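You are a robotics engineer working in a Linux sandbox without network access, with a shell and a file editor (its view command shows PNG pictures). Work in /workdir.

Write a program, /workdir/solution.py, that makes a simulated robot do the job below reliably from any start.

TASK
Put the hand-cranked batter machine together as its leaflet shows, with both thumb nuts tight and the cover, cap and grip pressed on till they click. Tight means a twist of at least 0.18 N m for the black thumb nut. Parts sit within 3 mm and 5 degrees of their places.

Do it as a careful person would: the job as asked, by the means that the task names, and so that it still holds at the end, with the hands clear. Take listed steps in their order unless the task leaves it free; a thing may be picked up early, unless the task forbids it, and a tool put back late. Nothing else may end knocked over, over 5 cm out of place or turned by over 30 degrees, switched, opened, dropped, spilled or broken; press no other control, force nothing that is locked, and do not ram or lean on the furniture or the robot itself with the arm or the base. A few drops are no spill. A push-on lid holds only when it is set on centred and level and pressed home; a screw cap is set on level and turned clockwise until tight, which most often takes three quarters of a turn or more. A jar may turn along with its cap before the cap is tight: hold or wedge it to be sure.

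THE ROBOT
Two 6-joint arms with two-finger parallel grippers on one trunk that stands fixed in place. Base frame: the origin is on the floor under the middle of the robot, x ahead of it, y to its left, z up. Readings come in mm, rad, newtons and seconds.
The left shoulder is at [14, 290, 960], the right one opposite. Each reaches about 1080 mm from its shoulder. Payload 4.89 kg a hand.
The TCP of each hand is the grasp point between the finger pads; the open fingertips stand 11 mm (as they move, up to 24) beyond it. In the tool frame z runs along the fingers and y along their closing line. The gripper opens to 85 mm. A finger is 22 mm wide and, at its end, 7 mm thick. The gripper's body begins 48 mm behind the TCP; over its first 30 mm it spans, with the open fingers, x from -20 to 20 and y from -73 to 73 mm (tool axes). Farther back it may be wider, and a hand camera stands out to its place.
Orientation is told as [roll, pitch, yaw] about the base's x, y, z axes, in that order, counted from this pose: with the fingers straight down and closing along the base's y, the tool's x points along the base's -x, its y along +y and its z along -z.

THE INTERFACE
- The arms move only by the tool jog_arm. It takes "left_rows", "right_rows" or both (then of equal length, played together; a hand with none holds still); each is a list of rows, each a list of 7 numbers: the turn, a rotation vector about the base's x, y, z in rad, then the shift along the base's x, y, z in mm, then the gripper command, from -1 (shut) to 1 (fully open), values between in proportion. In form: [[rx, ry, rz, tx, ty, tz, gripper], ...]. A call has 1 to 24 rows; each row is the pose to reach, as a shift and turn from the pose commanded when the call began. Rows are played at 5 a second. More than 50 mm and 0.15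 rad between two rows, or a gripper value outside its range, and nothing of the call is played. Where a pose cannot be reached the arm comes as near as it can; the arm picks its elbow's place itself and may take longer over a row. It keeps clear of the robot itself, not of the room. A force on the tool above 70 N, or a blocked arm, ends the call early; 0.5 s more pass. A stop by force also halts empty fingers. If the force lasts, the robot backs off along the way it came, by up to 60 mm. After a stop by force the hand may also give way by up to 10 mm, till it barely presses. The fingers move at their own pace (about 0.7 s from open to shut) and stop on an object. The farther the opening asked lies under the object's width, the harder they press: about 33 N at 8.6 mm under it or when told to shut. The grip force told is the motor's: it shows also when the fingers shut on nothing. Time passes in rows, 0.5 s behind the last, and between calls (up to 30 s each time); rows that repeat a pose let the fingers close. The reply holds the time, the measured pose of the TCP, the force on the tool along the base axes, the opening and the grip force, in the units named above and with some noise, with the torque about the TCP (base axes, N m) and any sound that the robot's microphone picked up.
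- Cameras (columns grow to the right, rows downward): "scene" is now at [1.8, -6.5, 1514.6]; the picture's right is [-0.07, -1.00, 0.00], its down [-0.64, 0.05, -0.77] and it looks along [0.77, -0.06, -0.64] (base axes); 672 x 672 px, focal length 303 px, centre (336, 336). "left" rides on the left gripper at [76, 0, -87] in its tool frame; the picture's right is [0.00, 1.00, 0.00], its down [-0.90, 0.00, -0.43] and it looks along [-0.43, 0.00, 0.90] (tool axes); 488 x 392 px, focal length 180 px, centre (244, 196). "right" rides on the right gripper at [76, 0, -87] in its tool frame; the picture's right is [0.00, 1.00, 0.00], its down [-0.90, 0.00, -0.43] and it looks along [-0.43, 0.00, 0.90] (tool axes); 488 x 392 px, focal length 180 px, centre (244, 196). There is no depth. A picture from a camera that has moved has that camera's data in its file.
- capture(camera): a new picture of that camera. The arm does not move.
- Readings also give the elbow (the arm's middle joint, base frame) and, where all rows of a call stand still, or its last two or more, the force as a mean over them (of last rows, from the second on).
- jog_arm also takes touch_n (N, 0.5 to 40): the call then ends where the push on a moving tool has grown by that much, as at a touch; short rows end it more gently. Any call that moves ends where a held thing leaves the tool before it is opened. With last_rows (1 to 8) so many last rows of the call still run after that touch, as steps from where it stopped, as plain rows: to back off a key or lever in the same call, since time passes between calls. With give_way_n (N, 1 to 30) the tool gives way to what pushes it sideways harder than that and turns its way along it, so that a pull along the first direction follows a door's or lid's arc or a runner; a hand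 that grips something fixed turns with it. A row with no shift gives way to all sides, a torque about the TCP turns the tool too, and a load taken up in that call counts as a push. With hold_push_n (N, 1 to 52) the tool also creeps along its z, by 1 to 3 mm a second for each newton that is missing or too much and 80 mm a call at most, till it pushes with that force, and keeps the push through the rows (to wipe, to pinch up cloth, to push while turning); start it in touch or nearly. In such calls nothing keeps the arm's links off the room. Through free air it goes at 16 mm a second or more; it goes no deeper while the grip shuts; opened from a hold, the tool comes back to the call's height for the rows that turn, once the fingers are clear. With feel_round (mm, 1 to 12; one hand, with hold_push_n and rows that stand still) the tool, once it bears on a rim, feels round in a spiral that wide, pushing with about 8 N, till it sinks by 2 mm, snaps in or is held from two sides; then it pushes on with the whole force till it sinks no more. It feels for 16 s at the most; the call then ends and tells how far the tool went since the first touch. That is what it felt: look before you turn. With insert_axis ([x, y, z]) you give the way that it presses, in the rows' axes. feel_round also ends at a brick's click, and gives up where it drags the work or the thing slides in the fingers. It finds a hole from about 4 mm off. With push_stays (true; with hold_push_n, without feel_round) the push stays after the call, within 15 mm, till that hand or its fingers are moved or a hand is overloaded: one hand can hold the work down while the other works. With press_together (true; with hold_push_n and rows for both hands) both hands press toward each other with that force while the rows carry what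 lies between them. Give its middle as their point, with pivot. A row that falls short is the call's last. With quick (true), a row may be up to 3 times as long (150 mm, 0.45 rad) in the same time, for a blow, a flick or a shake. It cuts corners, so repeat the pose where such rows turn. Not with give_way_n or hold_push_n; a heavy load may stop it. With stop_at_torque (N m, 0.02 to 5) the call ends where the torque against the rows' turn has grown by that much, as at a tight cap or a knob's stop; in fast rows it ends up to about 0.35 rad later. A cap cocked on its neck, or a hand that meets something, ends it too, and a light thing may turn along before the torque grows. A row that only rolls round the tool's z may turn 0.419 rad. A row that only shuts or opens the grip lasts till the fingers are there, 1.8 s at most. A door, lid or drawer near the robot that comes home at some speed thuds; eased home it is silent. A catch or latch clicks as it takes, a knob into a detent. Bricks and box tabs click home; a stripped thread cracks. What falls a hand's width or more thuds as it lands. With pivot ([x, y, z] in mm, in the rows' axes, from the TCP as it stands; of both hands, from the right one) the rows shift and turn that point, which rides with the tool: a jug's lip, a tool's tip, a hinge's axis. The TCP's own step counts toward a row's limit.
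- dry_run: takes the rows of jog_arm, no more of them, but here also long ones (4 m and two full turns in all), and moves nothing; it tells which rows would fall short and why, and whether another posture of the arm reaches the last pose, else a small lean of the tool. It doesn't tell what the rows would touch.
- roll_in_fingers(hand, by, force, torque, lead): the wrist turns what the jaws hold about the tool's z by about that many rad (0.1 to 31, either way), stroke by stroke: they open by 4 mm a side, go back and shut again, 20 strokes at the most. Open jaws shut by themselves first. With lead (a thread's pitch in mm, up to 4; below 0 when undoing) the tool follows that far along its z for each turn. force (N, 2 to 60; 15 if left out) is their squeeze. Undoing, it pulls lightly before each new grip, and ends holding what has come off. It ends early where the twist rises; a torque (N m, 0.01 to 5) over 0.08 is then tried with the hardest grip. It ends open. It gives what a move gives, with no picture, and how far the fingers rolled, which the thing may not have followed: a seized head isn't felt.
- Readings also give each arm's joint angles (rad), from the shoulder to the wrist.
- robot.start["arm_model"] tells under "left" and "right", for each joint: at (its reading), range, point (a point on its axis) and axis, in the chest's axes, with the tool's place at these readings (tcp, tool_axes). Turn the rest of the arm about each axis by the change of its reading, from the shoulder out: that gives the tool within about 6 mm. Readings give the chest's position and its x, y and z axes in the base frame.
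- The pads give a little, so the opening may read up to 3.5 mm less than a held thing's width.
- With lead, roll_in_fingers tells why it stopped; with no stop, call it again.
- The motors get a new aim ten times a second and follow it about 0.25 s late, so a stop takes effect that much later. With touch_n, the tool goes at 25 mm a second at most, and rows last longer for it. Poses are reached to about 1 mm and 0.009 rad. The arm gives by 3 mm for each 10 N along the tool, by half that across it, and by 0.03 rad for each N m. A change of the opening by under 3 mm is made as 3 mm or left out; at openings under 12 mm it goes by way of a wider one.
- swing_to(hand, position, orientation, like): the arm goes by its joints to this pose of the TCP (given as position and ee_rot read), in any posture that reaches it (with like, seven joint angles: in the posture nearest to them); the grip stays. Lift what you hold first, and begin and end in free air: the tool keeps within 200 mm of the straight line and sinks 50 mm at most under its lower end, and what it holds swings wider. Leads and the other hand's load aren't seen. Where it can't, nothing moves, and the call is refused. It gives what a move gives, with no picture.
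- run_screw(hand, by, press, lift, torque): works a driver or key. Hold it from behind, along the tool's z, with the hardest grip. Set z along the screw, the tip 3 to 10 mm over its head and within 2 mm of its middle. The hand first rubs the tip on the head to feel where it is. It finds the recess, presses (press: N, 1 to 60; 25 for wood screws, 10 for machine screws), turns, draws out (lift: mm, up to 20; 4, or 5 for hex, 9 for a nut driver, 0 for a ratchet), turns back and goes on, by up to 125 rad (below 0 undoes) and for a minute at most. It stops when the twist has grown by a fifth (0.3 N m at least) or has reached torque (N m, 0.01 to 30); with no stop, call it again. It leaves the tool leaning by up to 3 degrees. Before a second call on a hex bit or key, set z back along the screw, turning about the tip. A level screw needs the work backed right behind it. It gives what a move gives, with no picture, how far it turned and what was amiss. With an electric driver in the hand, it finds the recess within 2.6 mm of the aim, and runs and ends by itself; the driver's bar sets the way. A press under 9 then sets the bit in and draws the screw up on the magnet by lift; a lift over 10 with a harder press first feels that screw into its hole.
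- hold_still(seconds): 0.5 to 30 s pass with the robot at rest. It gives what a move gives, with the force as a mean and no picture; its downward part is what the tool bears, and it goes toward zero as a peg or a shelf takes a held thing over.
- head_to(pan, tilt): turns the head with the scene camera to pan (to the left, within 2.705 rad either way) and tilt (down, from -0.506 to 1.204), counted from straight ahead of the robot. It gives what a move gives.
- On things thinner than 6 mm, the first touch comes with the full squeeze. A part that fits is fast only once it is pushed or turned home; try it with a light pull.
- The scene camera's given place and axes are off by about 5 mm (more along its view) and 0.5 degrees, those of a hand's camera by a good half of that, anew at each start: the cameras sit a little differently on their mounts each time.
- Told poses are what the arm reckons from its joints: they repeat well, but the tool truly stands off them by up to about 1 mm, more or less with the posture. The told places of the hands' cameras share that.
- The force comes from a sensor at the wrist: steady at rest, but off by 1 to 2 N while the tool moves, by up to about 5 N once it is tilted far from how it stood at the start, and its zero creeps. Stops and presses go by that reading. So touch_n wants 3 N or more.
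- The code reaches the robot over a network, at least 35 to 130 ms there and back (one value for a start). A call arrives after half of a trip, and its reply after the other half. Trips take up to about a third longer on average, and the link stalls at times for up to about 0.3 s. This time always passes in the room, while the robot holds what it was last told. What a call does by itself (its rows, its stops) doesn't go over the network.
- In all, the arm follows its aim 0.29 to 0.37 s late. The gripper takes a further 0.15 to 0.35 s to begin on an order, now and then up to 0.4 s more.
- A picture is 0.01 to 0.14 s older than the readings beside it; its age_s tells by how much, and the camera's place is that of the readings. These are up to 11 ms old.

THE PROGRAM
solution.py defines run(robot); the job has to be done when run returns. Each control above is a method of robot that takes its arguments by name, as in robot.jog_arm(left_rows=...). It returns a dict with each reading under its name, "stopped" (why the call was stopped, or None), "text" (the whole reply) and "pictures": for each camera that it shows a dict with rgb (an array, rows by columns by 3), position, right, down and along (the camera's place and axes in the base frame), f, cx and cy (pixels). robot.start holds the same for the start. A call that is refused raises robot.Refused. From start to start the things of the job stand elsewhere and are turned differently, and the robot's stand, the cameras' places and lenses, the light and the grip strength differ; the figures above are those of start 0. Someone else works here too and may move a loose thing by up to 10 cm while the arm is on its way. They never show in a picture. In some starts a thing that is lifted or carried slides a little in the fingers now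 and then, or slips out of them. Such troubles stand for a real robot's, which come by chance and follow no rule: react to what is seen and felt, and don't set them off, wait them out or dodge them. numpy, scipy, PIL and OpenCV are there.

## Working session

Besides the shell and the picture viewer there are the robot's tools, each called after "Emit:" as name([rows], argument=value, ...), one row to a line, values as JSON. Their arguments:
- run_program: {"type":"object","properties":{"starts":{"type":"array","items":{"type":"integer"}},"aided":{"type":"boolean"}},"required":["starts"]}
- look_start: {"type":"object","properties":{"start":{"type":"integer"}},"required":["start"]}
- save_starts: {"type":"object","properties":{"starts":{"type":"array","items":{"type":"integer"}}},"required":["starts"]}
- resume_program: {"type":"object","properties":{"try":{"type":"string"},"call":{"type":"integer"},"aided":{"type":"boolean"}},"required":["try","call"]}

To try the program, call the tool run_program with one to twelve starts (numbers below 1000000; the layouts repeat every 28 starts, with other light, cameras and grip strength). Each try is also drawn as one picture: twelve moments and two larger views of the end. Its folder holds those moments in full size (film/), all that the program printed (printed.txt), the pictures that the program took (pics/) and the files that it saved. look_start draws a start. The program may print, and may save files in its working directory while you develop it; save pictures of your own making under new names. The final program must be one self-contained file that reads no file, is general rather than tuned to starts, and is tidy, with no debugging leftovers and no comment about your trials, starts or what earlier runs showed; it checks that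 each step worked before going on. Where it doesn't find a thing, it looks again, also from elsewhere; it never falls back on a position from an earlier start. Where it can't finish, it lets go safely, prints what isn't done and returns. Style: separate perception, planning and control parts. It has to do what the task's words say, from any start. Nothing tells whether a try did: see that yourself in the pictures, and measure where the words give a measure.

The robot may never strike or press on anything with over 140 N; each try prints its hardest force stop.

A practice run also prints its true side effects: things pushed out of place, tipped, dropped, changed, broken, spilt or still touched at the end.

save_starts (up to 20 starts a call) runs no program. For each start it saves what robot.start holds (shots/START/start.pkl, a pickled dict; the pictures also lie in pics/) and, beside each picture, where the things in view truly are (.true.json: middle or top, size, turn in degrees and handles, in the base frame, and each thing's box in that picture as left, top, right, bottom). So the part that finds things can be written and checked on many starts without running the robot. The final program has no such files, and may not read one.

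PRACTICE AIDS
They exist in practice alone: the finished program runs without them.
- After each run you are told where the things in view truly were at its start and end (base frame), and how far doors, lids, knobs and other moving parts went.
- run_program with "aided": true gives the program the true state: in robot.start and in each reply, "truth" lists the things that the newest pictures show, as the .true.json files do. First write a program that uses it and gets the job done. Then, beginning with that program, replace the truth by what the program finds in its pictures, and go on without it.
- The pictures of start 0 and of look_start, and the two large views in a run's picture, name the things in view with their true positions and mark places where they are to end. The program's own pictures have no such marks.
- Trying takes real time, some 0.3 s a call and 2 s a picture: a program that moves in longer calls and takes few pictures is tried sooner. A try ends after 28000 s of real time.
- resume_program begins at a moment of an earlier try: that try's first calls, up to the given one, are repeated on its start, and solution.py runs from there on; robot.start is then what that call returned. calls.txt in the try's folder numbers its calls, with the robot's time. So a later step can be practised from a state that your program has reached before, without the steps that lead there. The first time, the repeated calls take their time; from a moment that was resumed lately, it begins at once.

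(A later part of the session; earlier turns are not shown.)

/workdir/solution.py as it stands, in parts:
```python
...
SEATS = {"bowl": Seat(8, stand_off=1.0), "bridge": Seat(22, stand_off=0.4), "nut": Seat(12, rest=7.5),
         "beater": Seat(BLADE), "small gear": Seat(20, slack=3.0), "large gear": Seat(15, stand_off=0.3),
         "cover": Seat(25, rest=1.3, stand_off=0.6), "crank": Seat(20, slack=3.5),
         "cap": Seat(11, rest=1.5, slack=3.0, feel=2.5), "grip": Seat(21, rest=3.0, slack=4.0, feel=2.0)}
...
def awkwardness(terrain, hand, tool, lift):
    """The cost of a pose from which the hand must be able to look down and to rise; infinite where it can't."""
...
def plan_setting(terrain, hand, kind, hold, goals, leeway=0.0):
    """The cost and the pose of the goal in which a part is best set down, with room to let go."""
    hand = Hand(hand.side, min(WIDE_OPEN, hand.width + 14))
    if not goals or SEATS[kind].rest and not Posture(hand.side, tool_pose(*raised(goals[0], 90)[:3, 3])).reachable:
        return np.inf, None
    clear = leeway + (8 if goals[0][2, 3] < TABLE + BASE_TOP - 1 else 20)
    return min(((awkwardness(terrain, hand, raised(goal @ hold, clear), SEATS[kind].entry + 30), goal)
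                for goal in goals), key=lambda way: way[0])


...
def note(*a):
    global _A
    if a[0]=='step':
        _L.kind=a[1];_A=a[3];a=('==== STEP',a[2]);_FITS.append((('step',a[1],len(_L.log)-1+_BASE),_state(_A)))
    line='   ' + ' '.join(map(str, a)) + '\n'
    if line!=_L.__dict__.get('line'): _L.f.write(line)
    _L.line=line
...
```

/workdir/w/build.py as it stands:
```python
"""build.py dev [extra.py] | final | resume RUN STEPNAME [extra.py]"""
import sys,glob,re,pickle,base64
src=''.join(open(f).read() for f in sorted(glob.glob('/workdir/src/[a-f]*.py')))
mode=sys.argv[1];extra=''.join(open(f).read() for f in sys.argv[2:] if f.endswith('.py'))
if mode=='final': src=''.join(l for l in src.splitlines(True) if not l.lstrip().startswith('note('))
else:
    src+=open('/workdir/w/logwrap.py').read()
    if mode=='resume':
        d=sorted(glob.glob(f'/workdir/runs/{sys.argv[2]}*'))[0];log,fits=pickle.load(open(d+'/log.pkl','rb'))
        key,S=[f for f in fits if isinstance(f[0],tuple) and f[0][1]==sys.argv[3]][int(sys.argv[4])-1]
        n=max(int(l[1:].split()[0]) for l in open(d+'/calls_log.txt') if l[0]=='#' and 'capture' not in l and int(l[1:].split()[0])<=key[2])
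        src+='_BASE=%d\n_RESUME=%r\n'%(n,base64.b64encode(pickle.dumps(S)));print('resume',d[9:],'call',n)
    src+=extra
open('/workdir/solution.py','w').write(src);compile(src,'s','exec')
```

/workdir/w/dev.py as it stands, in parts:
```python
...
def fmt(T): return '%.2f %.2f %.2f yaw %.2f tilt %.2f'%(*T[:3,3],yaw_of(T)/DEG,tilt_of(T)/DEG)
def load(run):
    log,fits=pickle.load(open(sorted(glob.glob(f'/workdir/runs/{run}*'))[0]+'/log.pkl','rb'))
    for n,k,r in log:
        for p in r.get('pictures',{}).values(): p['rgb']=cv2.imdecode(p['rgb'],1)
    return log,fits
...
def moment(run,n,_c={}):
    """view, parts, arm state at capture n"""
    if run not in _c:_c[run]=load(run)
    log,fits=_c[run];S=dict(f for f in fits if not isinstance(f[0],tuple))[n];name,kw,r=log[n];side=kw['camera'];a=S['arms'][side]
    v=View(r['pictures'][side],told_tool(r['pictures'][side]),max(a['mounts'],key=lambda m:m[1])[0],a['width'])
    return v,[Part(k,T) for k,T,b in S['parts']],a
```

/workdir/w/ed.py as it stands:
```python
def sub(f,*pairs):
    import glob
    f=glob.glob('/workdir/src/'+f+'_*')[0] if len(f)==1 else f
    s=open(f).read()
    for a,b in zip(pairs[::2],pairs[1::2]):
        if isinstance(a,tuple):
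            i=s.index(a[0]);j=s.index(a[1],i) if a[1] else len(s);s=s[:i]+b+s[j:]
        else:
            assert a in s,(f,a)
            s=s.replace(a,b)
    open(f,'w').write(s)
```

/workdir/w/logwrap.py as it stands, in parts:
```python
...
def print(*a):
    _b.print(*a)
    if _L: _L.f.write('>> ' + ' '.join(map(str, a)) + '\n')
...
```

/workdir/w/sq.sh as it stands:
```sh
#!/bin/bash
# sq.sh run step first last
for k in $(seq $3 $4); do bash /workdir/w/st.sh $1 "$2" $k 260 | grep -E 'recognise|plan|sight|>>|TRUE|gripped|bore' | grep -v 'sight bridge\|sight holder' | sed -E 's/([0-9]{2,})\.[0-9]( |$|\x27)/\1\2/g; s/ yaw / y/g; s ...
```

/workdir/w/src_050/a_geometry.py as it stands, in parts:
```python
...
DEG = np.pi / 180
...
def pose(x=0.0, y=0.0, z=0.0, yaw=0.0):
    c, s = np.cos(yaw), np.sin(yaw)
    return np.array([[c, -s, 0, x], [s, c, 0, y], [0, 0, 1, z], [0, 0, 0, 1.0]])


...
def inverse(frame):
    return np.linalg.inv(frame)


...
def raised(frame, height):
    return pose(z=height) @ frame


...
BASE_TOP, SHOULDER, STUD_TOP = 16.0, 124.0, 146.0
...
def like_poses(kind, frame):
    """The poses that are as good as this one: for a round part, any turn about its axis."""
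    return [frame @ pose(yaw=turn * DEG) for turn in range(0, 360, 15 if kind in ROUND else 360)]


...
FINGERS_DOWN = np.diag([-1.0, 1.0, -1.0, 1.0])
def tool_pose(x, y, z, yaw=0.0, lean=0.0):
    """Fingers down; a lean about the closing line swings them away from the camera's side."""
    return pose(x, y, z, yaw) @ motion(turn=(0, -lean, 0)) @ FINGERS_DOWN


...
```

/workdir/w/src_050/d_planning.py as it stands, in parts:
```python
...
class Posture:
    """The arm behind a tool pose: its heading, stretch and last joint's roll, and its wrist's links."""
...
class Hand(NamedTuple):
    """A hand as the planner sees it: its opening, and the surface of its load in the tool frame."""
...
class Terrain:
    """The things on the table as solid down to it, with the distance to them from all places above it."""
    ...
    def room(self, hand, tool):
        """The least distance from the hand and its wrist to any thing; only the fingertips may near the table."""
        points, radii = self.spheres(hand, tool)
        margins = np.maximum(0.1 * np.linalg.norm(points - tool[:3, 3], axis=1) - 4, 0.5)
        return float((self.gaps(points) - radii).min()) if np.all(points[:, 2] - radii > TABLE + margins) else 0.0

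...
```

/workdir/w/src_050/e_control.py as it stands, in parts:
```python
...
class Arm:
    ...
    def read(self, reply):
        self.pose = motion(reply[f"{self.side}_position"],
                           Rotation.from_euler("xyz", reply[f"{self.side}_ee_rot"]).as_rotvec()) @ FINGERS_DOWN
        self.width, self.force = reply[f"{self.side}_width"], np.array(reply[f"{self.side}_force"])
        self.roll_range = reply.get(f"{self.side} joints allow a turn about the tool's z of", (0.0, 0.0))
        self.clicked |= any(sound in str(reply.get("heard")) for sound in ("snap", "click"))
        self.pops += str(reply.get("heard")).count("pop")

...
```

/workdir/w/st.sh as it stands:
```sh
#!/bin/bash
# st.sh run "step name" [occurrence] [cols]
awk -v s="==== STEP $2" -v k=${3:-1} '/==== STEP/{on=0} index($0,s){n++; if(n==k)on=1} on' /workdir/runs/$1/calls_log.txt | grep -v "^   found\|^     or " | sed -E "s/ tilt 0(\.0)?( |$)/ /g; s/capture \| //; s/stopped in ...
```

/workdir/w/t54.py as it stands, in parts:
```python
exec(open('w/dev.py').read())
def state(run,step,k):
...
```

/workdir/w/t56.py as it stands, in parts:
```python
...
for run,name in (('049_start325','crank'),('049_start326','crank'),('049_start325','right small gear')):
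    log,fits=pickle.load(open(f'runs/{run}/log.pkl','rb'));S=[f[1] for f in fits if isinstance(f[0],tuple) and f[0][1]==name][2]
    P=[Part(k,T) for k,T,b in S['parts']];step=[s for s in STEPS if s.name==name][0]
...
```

Emit:
run_program(starts=[323,129,30,41,329,330], aided=true)

```text
start 323: the program ran to its end; ended at 801 s after 370 calls; force stops 0; side effects: none; picture: runs/050_start323/film.png
truly, at the start (base frame, mm): batter machine stand middle [806.0, -49.0, 813.0], turned -93.0 degrees; enamel batter bowl middle [701.0, 259.0, 786.0], turned -102.0 degrees; gear bridge middle [883.0, 249.0, 762.0], turned -77.0 degrees; paddle beater middle [883.0, -261.0, 809.0], turned -70.0 degrees; small gear middle [623.0, -244.0, 746.0], turned -69.0 degrees; paddle beater middle [910.0, -338.0, 809.0], turned -70.0 degrees; small gear middle [707.0, -253.0, 746.0], turned -86.0 degrees; large gear middle [642.0, -312.0, 764.0], turned -91.0 degrees; crank arm middle [633.0, 107.0, 755.0], turned -94.0 degrees; black thumb nut middle [654.0, 25.0, 748.0], turned -98.0 degrees; black thumb nut middle [698.0, -21.0, 748.0], turned -90.0 degrees; gear cover middle [775.0, -330.0, 754.0], turned -90.0 degrees; red hub cap middle [694.0, -131.0, 747.0], turned -82.0 degrees; wooden crank grip middle [635.0, -188.0, 758.0], turned -124.0 degrees; beater holder middle [896.0, -300.0, 792.0], turned -70.0 degrees; drying rest middle [883.0, 249.0, 746.0], turned -77.0 degrees
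truly, at the end (base frame, mm): batter machine stand middle [806.0, -49.0, 813.0], turned -93.0 degrees; enamel batter bowl middle [805.0, -48.0, 802.0], turned -179.0 degrees; gear bridge middle [806.0, -48.0, 874.0], turned -93.0 degrees; paddle beater middle [809.0, -7.0, 839.0], turned -93.0 degrees; small gear middle [804.0, -89.0, 883.0], turned -92.0 degrees; paddle beater middle [804.0, -88.0, 839.0], turned -93.0 degrees; small gear middle [809.0, -6.0, 883.0], turned 87.0 degrees; large gear middle [806.0, -49.0, 899.0], turned -94.0 degrees; crank arm middle [805.0, -75.0, 918.0], turned -94.0 degrees; black thumb nut middle [800.0, -152.0, 882.0], turned -72.0 degrees; black thumb nut middle [812.0, 55.0, 882.0], turned -93.0 degrees; gear cover middle [806.0, -48.0, 888.0], turned -93.0 degrees; red hub cap middle [806.0, -49.0, 922.0], turned -55.0 degrees; wooden crank grip middle [803.0, -104.0, 930.0], turned -126.0 degrees
bridge: the hand can't set it in as it is held
The batter machine is together.

start 129: the program ran to its end; ended at 829 s after 376 calls; force stops 0; side effects: none; picture: runs/050_start129/film.png
truly, at the start (base frame, mm): batter machine stand middle [744.0, -46.0, 813.0], turned -88.0 degrees; enamel batter bowl middle [717.0, 241.0, 786.0], turned -97.0 degrees; gear bridge middle [898.0, 267.0, 762.0], turned -71.0 degrees; paddle beater middle [892.0, -345.0, 809.0], turned -55.0 degrees; small gear middle [631.0, -194.0, 746.0], turned -97.0 degrees; paddle beater middle [938.0, -411.0, 809.0], turned -55.0 degrees; small gear middle [861.0, -194.0, 746.0], turned -84.0 degrees; large gear middle [665.0, -309.0, 764.0], turned -104.0 degrees; crank arm middle [617.0, 77.0, 755.0], turned -92.0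 degrees; black thumb nut middle [636.0, -5.0, 748.0], turned -93.0 degrees; black thumb nut middle [631.0, -55.0, 748.0], turned -79.0 degrees; gear cover middle [770.0, -336.0, 754.0], turned -100.0 degrees; red hub cap middle [858.0, -137.0, 747.0], turned -121.0 degrees; wooden crank grip middle [621.0, -122.0, 758.0], turned -79.0 degrees; beater holder middle [915.0, -378.0, 792.0], turned -55.0 degrees; drying rest middle [898.0, 267.0, 746.0], turned -71.0 degrees
truly, at the end (base frame, mm): batter machine stand middle [744.0, -46.0, 813.0], turned -88.0 degrees; enamel batter bowl middle [744.0, -46.0, 802.0], turned -130.0 degrees; gear bridge middle [743.0, -45.0, 874.0], turned -88.0 degrees; paddle beater middle [742.0, -4.0, 839.0], turned -88.0 degrees; small gear middle [742.0, -3.0, 883.0], turned 92.0 degrees; paddle beater middle [745.0, -86.0, 839.0], turned -88.0 degrees; small gear middle [745.0, -86.0, 883.0], turned -87.0 degrees; large gear middle [743.0, -46.0, 899.0], turned -88.0 degrees; crank arm middle [744.0, -72.0, 918.0], turned -88.0 degrees; black thumb nut middle [741.0, 58.0, 882.0], turned -77.0 degrees; black thumb nut middle [747.0, -150.0, 882.0], turned -69.0 degrees; gear cover middle [743.0, -45.0, 888.0], turned -88.0 degrees; red hub cap middle [743.0, -46.0, 922.0], turned 152.0 degrees; wooden crank grip middle [745.0, -101.0, 930.0], turned 44.0 degrees
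grip: it isn't where it was
The batter machine is together.

start 30: the program ran to its end; ended at 703 s after 340 calls; force stops 0; side effects: none; picture: runs/050_start30/film.png
truly, at the start (base frame, mm): batter machine stand middle [800.0, -39.0, 813.0], turned -85.0 degrees; enamel batter bowl middle [728.0, 260.0, 786.0], turned -88.0 degrees; gear bridge middle [909.0, 251.0, 762.0], turned -103.0 degrees; paddle beater middle [901.0, -312.0, 809.0], turned -97.0 degrees; small gear middle [668.0, -221.0, 746.0], turned -90.0 degrees; paddle beater middle [892.0, -393.0, 809.0], turned -97.0 degrees; small gear middle [739.0, -236.0, 746.0], turned -96.0 degrees; large gear middle [638.0, -296.0, 764.0], turned -74.0 degrees; crank arm middle [635.0, 121.0, 755.0], turned -110.0 degrees; black thumb nut middle [619.0, 9.0, 748.0], turned -114.0 degrees; black thumb nut middle [676.0, -71.0, 748.0], turned -81.0 degrees; gear cover middle [729.0, -376.0, 754.0], turned -86.0 degrees; red hub cap middle [696.0, -147.0, 747.0], turned -100.0 degrees; wooden crank grip middle [642.0, -154.0, 758.0], turned -114.0 degrees; samovar urn middle [786.0, -695.0, 796.0], turned -90.0 degrees; beater holder middle [897.0, -353.0, 792.0], turned -97.0 degrees
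truly, at the end (base frame, mm): batter machine stand middle [800.0, -39.0, 813.0], turned -85.0 degrees; enamel batter bowl middle [799.0, -41.0, 802.0], turned -156.0 degrees; gear bridge middle [799.0, -39.0, 874.0], turned -85.0 degrees; paddle beater middle [795.0, 2.0, 839.0], turned -84.0 degrees; small gear middle [803.0, -79.0, 883.0], turned -85.0 degrees; paddle beater middle [803.0, -79.0, 839.0], turned -85.0 degrees; small gear middle [795.0, 2.0, 883.0], turned 96.0 degrees; large gear middle [799.0, -39.0, 899.0], turned -84.0 degrees; crank arm middle [801.0, -66.0, 918.0], turned -84.0 degrees; black thumb nut middle [810.0, -143.0, 882.0], turned -81.0 degrees; black thumb nut middle [790.0, 64.0, 882.0], turned -82.0 degrees; gear cover middle [799.0, -39.0, 888.0], turned -85.0 degrees; red hub cap middle [799.0, -40.0, 922.0], turned -94.0 degrees; wooden crank grip middle [804.0, -95.0, 930.0], turned -123.0 degrees
The batter machine is together.

start 41: the program ran to its end; ended at 730 s after 347 calls; force stops 0; side effects: none; picture: runs/050_start41/film.png
truly, at the start (base frame, mm): batter machine stand middle [757.0, -2.0, 813.0], turned -91.0 degrees; enamel batter bowl middle [705.0, 251.0, 786.0], turned -95.0 degrees; gear bridge middle [918.0, 135.0, 762.0], turned -83.0 degrees; paddle beater middle [905.0, -229.0, 809.0], turned -71.0 degrees; small gear middle [611.0, -206.0, 746.0], turned -90.0 degrees; paddle beater middle [930.0, -306.0, 809.0], turned -71.0 degrees; small gear middle [771.0, -164.0, 746.0], turned -101.0 degrees; large gear middle [667.0, -287.0, 764.0], turned -92.0 degrees; crank arm middle [603.0, 11.0, 755.0], turned -89.0 degrees; black thumb nut middle [654.0, 97.0, 748.0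], turned -105.0 degrees; black thumb nut middle [715.0, -173.0, 748.0], turned -88.0 degrees; gear cover middle [795.0, -318.0, 754.0], turned -89.0 degrees; red hub cap middle [879.0, -105.0, 747.0], turned -100.0 degrees; wooden crank grip middle [658.0, -123.0, 758.0], turned -88.0 degrees; beater holder middle [917.0, -268.0, 792.0], turned -71.0 degrees; drying rest middle [918.0, 135.0, 746.0], turned -83.0 degrees
truly, at the end (base frame, mm): batter machine stand middle [757.0, -3.0, 813.0], turned -91.0 degrees; enamel batter bowl middle [757.0, -4.0, 802.0], turned -130.0 degrees; gear bridge middle [758.0, -3.0, 874.0], turned -91.0 degrees; paddle beater middle [758.0, 37.0, 839.0], turned -91.0 degrees; small gear middle [757.0, -45.0, 883.0], turned -91.0 degrees; paddle beater middle [757.0, -44.0, 839.0], turned -91.0 degrees; small gear middle [759.0, 37.0, 883.0], turned 89.0 degrees; large gear middle [757.0, -4.0, 899.0], turned -91.0 degrees; crank arm middle [757.0, -30.0, 918.0], turned -92.0 degrees; black thumb nut middle [759.0, 101.0, 882.0], turned -151.0 degrees; black thumb nut middle [755.0, -107.0, 882.0], turned -116.0 degrees; gear cover middle [758.0, -3.0, 888.0], turned -91.0 degrees; red hub cap middle [757.0, -4.0, 922.0], turned -131.0 degrees; wooden crank grip middle [756.0, -59.0, 930.0], turned -89.0 degrees
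The batter machine is together.

start 329: the program ran to its end; ended at 742 s after 347 calls; force stops 0; side effects: none; picture: runs/050_start329/film.png
truly, at the start (base frame, mm): batter machine stand middle [758.0, -26.0, 813.0], turned -86.0 degrees; enamel batter bowl middle [694.0, 258.0, 786.0], turned -85.0 degrees; gear bridge middle [866.0, 255.0, 762.0], turned -91.0 degrees; paddle beater middle [895.0, -250.0, 809.0], turned -74.0 degrees; small gear middle [668.0, -199.0, 746.0], turned -67.0 degrees; paddle beater middle [917.0, -328.0, 809.0], turned -74.0 degrees; small gear middle [731.0, -218.0, 746.0], turned -73.0 degrees; large gear middle [679.0, -290.0, 764.0], turned -91.0 degrees; crank arm middle [625.0, 116.0, 755.0], turned -74.0 degrees; black thumb nut middle [625.0, -8.0, 748.0], turned -87.0 degrees; black thumb nut middle [624.0, -64.0, 748.0], turned -89.0 degrees; gear cover middle [791.0, -335.0, 754.0], turned -92.0 degrees; red hub cap middle [778.0, -235.0, 747.0], turned -81.0 degrees; wooden crank grip middle [618.0, -108.0, 758.0], turned -82.0 degrees; beater holder middle [906.0, -289.0, 792.0], turned -74.0 degrees; drying rest middle [866.0, 255.0, 746.0], turned -91.0 degrees
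truly, at the end (base frame, mm): batter machine stand middle [758.0, -26.0, 813.0], turned -86.0 degrees; enamel batter bowl middle [757.0, -25.0, 802.0], turned -121.0 degrees; gear bridge middle [757.0, -25.0, 874.0], turned -86.0 degrees; paddle beater middle [754.0, 16.0, 839.0], turned -86.0 degrees; small gear middle [755.0, 16.0, 883.0], turned 94.0 degrees; paddle beater middle [761.0, -65.0, 839.0], turned -86.0 degrees; small gear middle [761.0, -66.0, 883.0], turned -86.0 degrees; large gear middle [757.0, -26.0, 899.0], turned -85.0 degrees; crank arm middle [759.0, -52.0, 918.0], turned -85.0 degrees; black thumb nut middle [750.0, 78.0, 882.0], turned -93.0 degrees; black thumb nut middle [766.0, -129.0, 882.0], turned -123.0 degrees; gear cover middle [757.0, -25.0, 888.0], turned -86.0 degrees; red hub cap middle [757.0, -26.0, 922.0], turned -106.0 degrees; wooden crank grip middle [762.0, -81.0, 930.0], turned -92.0 degrees
The batter machine is together.

start 330: the program ran to its end; ended at 859 s after 389 calls; force stops 0; side effects: none; picture: runs/050_start330/film.png
truly, at the start (base frame, mm): batter machine stand middle [784.0, -32.0, 813.0], turned -106.0 degrees; enamel batter bowl middle [678.0, 212.0, 786.0], turned -86.0 degrees; gear bridge middle [854.0, 269.0, 762.0], turned -88.0 degrees; paddle beater middle [902.0, -357.0, 809.0], turned -104.0 degrees; small gear middle [649.0, -240.0, 746.0], turned -111.0 degrees; paddle beater middle [883.0, -436.0, 809.0], turned -104.0 degrees; small gear middle [749.0, -230.0, 746.0], turned -101.0 degrees; large gear middle [672.0, -319.0, 764.0], turned -82.0 degrees; crank arm middle [650.0, 72.0, 755.0], turned -83.0 degrees; black thumb nut middle [653.0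, -3.0, 748.0], turned -94.0 degrees; black thumb nut middle [621.0, -77.0, 748.0], turned -96.0 degrees; gear cover middle [769.0, -339.0, 754.0], turned -88.0 degrees; red hub cap middle [835.0, -227.0, 747.0], turned -114.0 degrees; wooden crank grip middle [653.0, -152.0, 758.0], turned -116.0 degrees; beater holder middle [893.0, -397.0, 792.0], turned -104.0 degrees
truly, at the end (base frame, mm): batter machine stand middle [784.0, -32.0, 813.0], turned -106.0 degrees; enamel batter bowl middle [784.0, -31.0, 802.0], turned -70.0 degrees; gear bridge middle [785.0, -31.0, 874.0], turned -105.0 degrees; paddle beater middle [796.0, 8.0, 839.0], turned -106.0 degrees; small gear middle [775.0, -71.0, 883.0], turned -105.0 degrees; paddle beater middle [774.0, -71.0, 839.0], turned -105.0 degrees; small gear middle [796.0, 9.0, 883.0], turned 74.0 degrees; large gear middle [785.0, -32.0, 899.0], turned -105.0 degrees; crank arm middle [778.0, -57.0, 918.0], turned -106.0 degrees; black thumb nut middle [812.0, 68.0, 882.0], turned -66.0 degrees; black thumb nut middle [757.0, -132.0, 882.0], turned -89.0 degrees; gear cover middle [785.0, -31.0, 888.0], turned -105.0 degrees; red hub cap middle [785.0, -32.0, 922.0], turned 172.0 degrees; wooden crank grip middle [770.0, -85.0, 930.0], turned -102.0 degrees; beater holder middle [893.0, -397.0, 792.0], turned -104.0 degrees
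large gear: it slipped out of the fingers
The batter machine is together.
```

```bash
cd /workdir; bash w/st.sh 050_start323 "bridge" 1 200; bash w/sq.sh 050_start323 "bridge" 2 2 200; bash w/sq.sh 050_start129 "grip" 1 2 200; python - <<'E'
import re,glob,numpy as np
for pat in ('runs/029_*','runs/027_*','runs/050_*'):
    fs=glob.glob(pat+'/calls_log.txt');t=[open(f).read() for f in fs]
    print(pat,len(fs),'feel rounds per run',np.mean([s.count('feel_r=') for s in t]),[s.count('feel_r=') for s in t])
E
```

```text
 ==== STEP bridge
 plan bridge ('left', 85.0) 882.6 249.0 762.5 yaw -77.3 room 33 cost 2.4 set 806.3 -48.7 874.5 yaw -93.2 
#29 l1 p 728,-65.5,885.4 r 0.08,0.002,-1.367 F -0.2,0.2,-0.8 Tz-0.03 w16.7 
#30 l1 p 728,-65.5,885.4 r 0.08,0.002,-1.367 F -0.4,0.2,-0.9 Tz-0.03 w85.1 
#31 l12 p 882.2,249.3,807.7 r -1.347 F -0.1,-0.3,-0.7 Tz-0.01 w85.1 
#32 TRUE 883,249 z752 yaw -77 
 sight bridge 882.9 248.5 752.0 yaw -77.3 q 0.79 moved 0.6
#33 l1 p 883.4,247.8,797.3 r -1.347 F 0.3,-0.3,0 Tz0 w85.1 
#34 l7 touch_=8.0 p 883.2,247.8,761.7 r -1.347 F -0.1,-0.2,-0.2 Tz0 w85.1 
#35 l1 p 883.1,247.8,762.1 r -1.347 F 0.1,-0.3,-0.4 Tz0.02 w74.1 
#36 TRUE 883,249 z752 yaw -77 
 gripped bridge 883.0 248.7 752.0 yaw -77.3 q 0.64 nominal 883.2 247.8 752.0 yaw -77.1 
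#37 l3 touch_=12.0 p 883,248,777.1 r -1.347 F 0.3,-0.3,-3.2 Tz-0.01 w74.1 
>> bridge: the hand can't set it in as it is held
#44	TRUE 883,249 z752 y-77 
 plan bridge ('left', 85.0) 883 249 762 y-77 room 33 cost 2.9 set 806 -48 874 y-93 
 gripped bridge 883 248 752 y-77 q 0.64 
#60	TRUE 806,-48 z909 y-93 
#64	TRUE 806,-48 z864 y-93 t1
#67	TRUE 806,-48 z864 y-93 
 plan grip ('right', 49) 620 -122 778 y0.0 room 15 cost -0.3 set 744 -100 951 y16 
#327	TRUE 603,-184 z732 y-31 t81
 sight grip 616 -130 740 y0.0 q 0.00 moved 9.4
>> grip: it isn't where it was
#331	TRUE 604,-183 z732 y-31 t80
 recognise fallen grip 607 -166 749 y-103 t80 -> ('fallen grip', '608 -166 749 y-104 t80')
 plan fallen grip ('right', 49) 598 -202 767 y-104 t42 room 60 cost 5.1 set 731 -99 951 y0.9 t38
 sight grip 607 -166 749 y-103 t80 q 0.94 moved 1.0
#351	TRUE 603,-183 z732 y-32 t80
 gripped grip 607 -165 749 y-104 t80 q 0.94 
#354	TRUE 745,-99 z960 y43 t2
#375	TRUE 745,-101 z911 y44 t2
>> The batter machine is together.
runs/029_* 12 feel rounds per run 1.75 [1, 4, 3, 2, 0, 1, 1, 3, 0, 2, 2, 2]
runs/027_* 12 feel rounds per run 2.5833333333333335 [4, 3, 3, 0, 6, 1, 3, 3, 2, 4, 1, 1]
runs/050_* 6 feel rounds per run 2.0 [1, 3, 4, 3, 1, 0]
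```

```bash
cd /workdir && cat > w/t57.py <<'E'
exec(open('w/dev.py').read())
for run in ('050_start129','029_start129'):
    log,fits=pickle.load(open(f'runs/{run}/log.pkl','rb'));last=None
    steps=[(f[0][2],f[0][1]) for f in fits if isinstance(f[0],tuple)]
    for n,(k,kw,r) in enumerate(log):
        for t in r.get('truth',[]) if k in('capture','start') else []:
            if 'grip' in t['name']:
                s=(tuple(t['centre']),t['tilt'])
                if last is None or np.abs(np.subtract(s[0],last[0])).max()>1.5: print(run,n,'previous seen',last and ln,s,[x for x in steps if x[0]<=n][-1:])
                last=s;ln=n
v,P,a=moment('050_start323',36)
b=[p for p in P if p.kind=='bridge'][0];st=[p for p in P if p.kind=='stand'][0]
T=Terrain([p for p in P if p is not b])
hold=inverse(pose(883,248.7,752,-77.3*DEG))@tool_pose(883.1,247.8,762.1,-1.347)
for g in like_poses('bridge',st.pose@pose(z=SHOULDER)):
    tool=raised(g@hold,22.5);lo,hi=Posture('left',tool),Posture('left',raised(tool,52))
    print(fmt(tool@FINGERS_DOWN),T.room(Hand('left',85),tool),lo.reachable,hi.reachable,lo.stretch,hi.stretch,lo.roll)
E
python w/t57.py
```

```text
050_start129 0 previous seen None ((621.0, -122.0, 758.0), 0) []
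050_start129 327 previous seen 323 ((603.0, -184.0, 752.0), 81) [(327, 'grip')]
050_start129 354 previous seen 351 ((745.0, -99.0, 979.0), 2) [(327, 'grip')]
050_start129 375 previous seen 354 ((745.0, -101.0, 930.0), 2) [(327, 'grip')]
806.18 -49.57 896.60 yaw -93.04 tilt 0.00 38.0 True False 791.8018161771109 805.1263975946814 1.2147347272493259
```

```bash
cd /workdir && python - <<'E'
exec(open('w/ed.py').read())
sub('d','''    """The cost and the pose of the goal in which a part is best set down, with room to let go."""
''','''    """The cost and the pose of the goal in which a part is best set down, with room to let go.

    A leeway allows for a hold that has turned out a little different from the planned one.
    """
''','''    return min(((awkwardness(terrain, hand, raised(goal @ hold, clear), SEATS[kind].entry + 30), goal)
                for goal in goals), key=lambda way: way[0])
''','''    lift = SEATS[kind].entry + 30 - 7 * leeway
    return min(((awkwardness(terrain, hand, raised(goal @ hold, clear), lift), goal) for goal in goals),
               key=lambda way: way[0])
''')
E
python w/build.py final && awk 'length>120' solution.py; grep -c "note(\|fmt(" solution.py; wc -l solution.py; python -m pyflakes solution.py 2>&1 | head; python - <<'E'
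import ast,re,collections
s=open('/workdir/solution.py').read();t=ast.parse(s)
names=set()
for n in ast.walk(t):
    if isinstance(n,(ast.FunctionDef,ast.ClassDef)): names.add(n.name)
    if isinstance(n,ast.Name) and isinstance(n.ctx,ast.Store): names.add(n.id)
    if isinstance(n,ast.Attribute) and isinstance(n.ctx,ast.Store): names.add(n.attr)
    if isinstance(n,ast.arg): names.add(n.arg)
c=collections.Counter(re.findall(r'\w+',s));print('unused',[n for n in names if c[n]<2])
exec(compile(s,'s','exec'),{})
E
md5sum solution.py; cp solution.py w/solution_051.py; cp -r src w/src_051
```

```text
0
1924 solution.py
python3.13: No module named pyflakes
unused ['run']
8c256c3ebff90a609d12ff78ff360a89  solution.py
```

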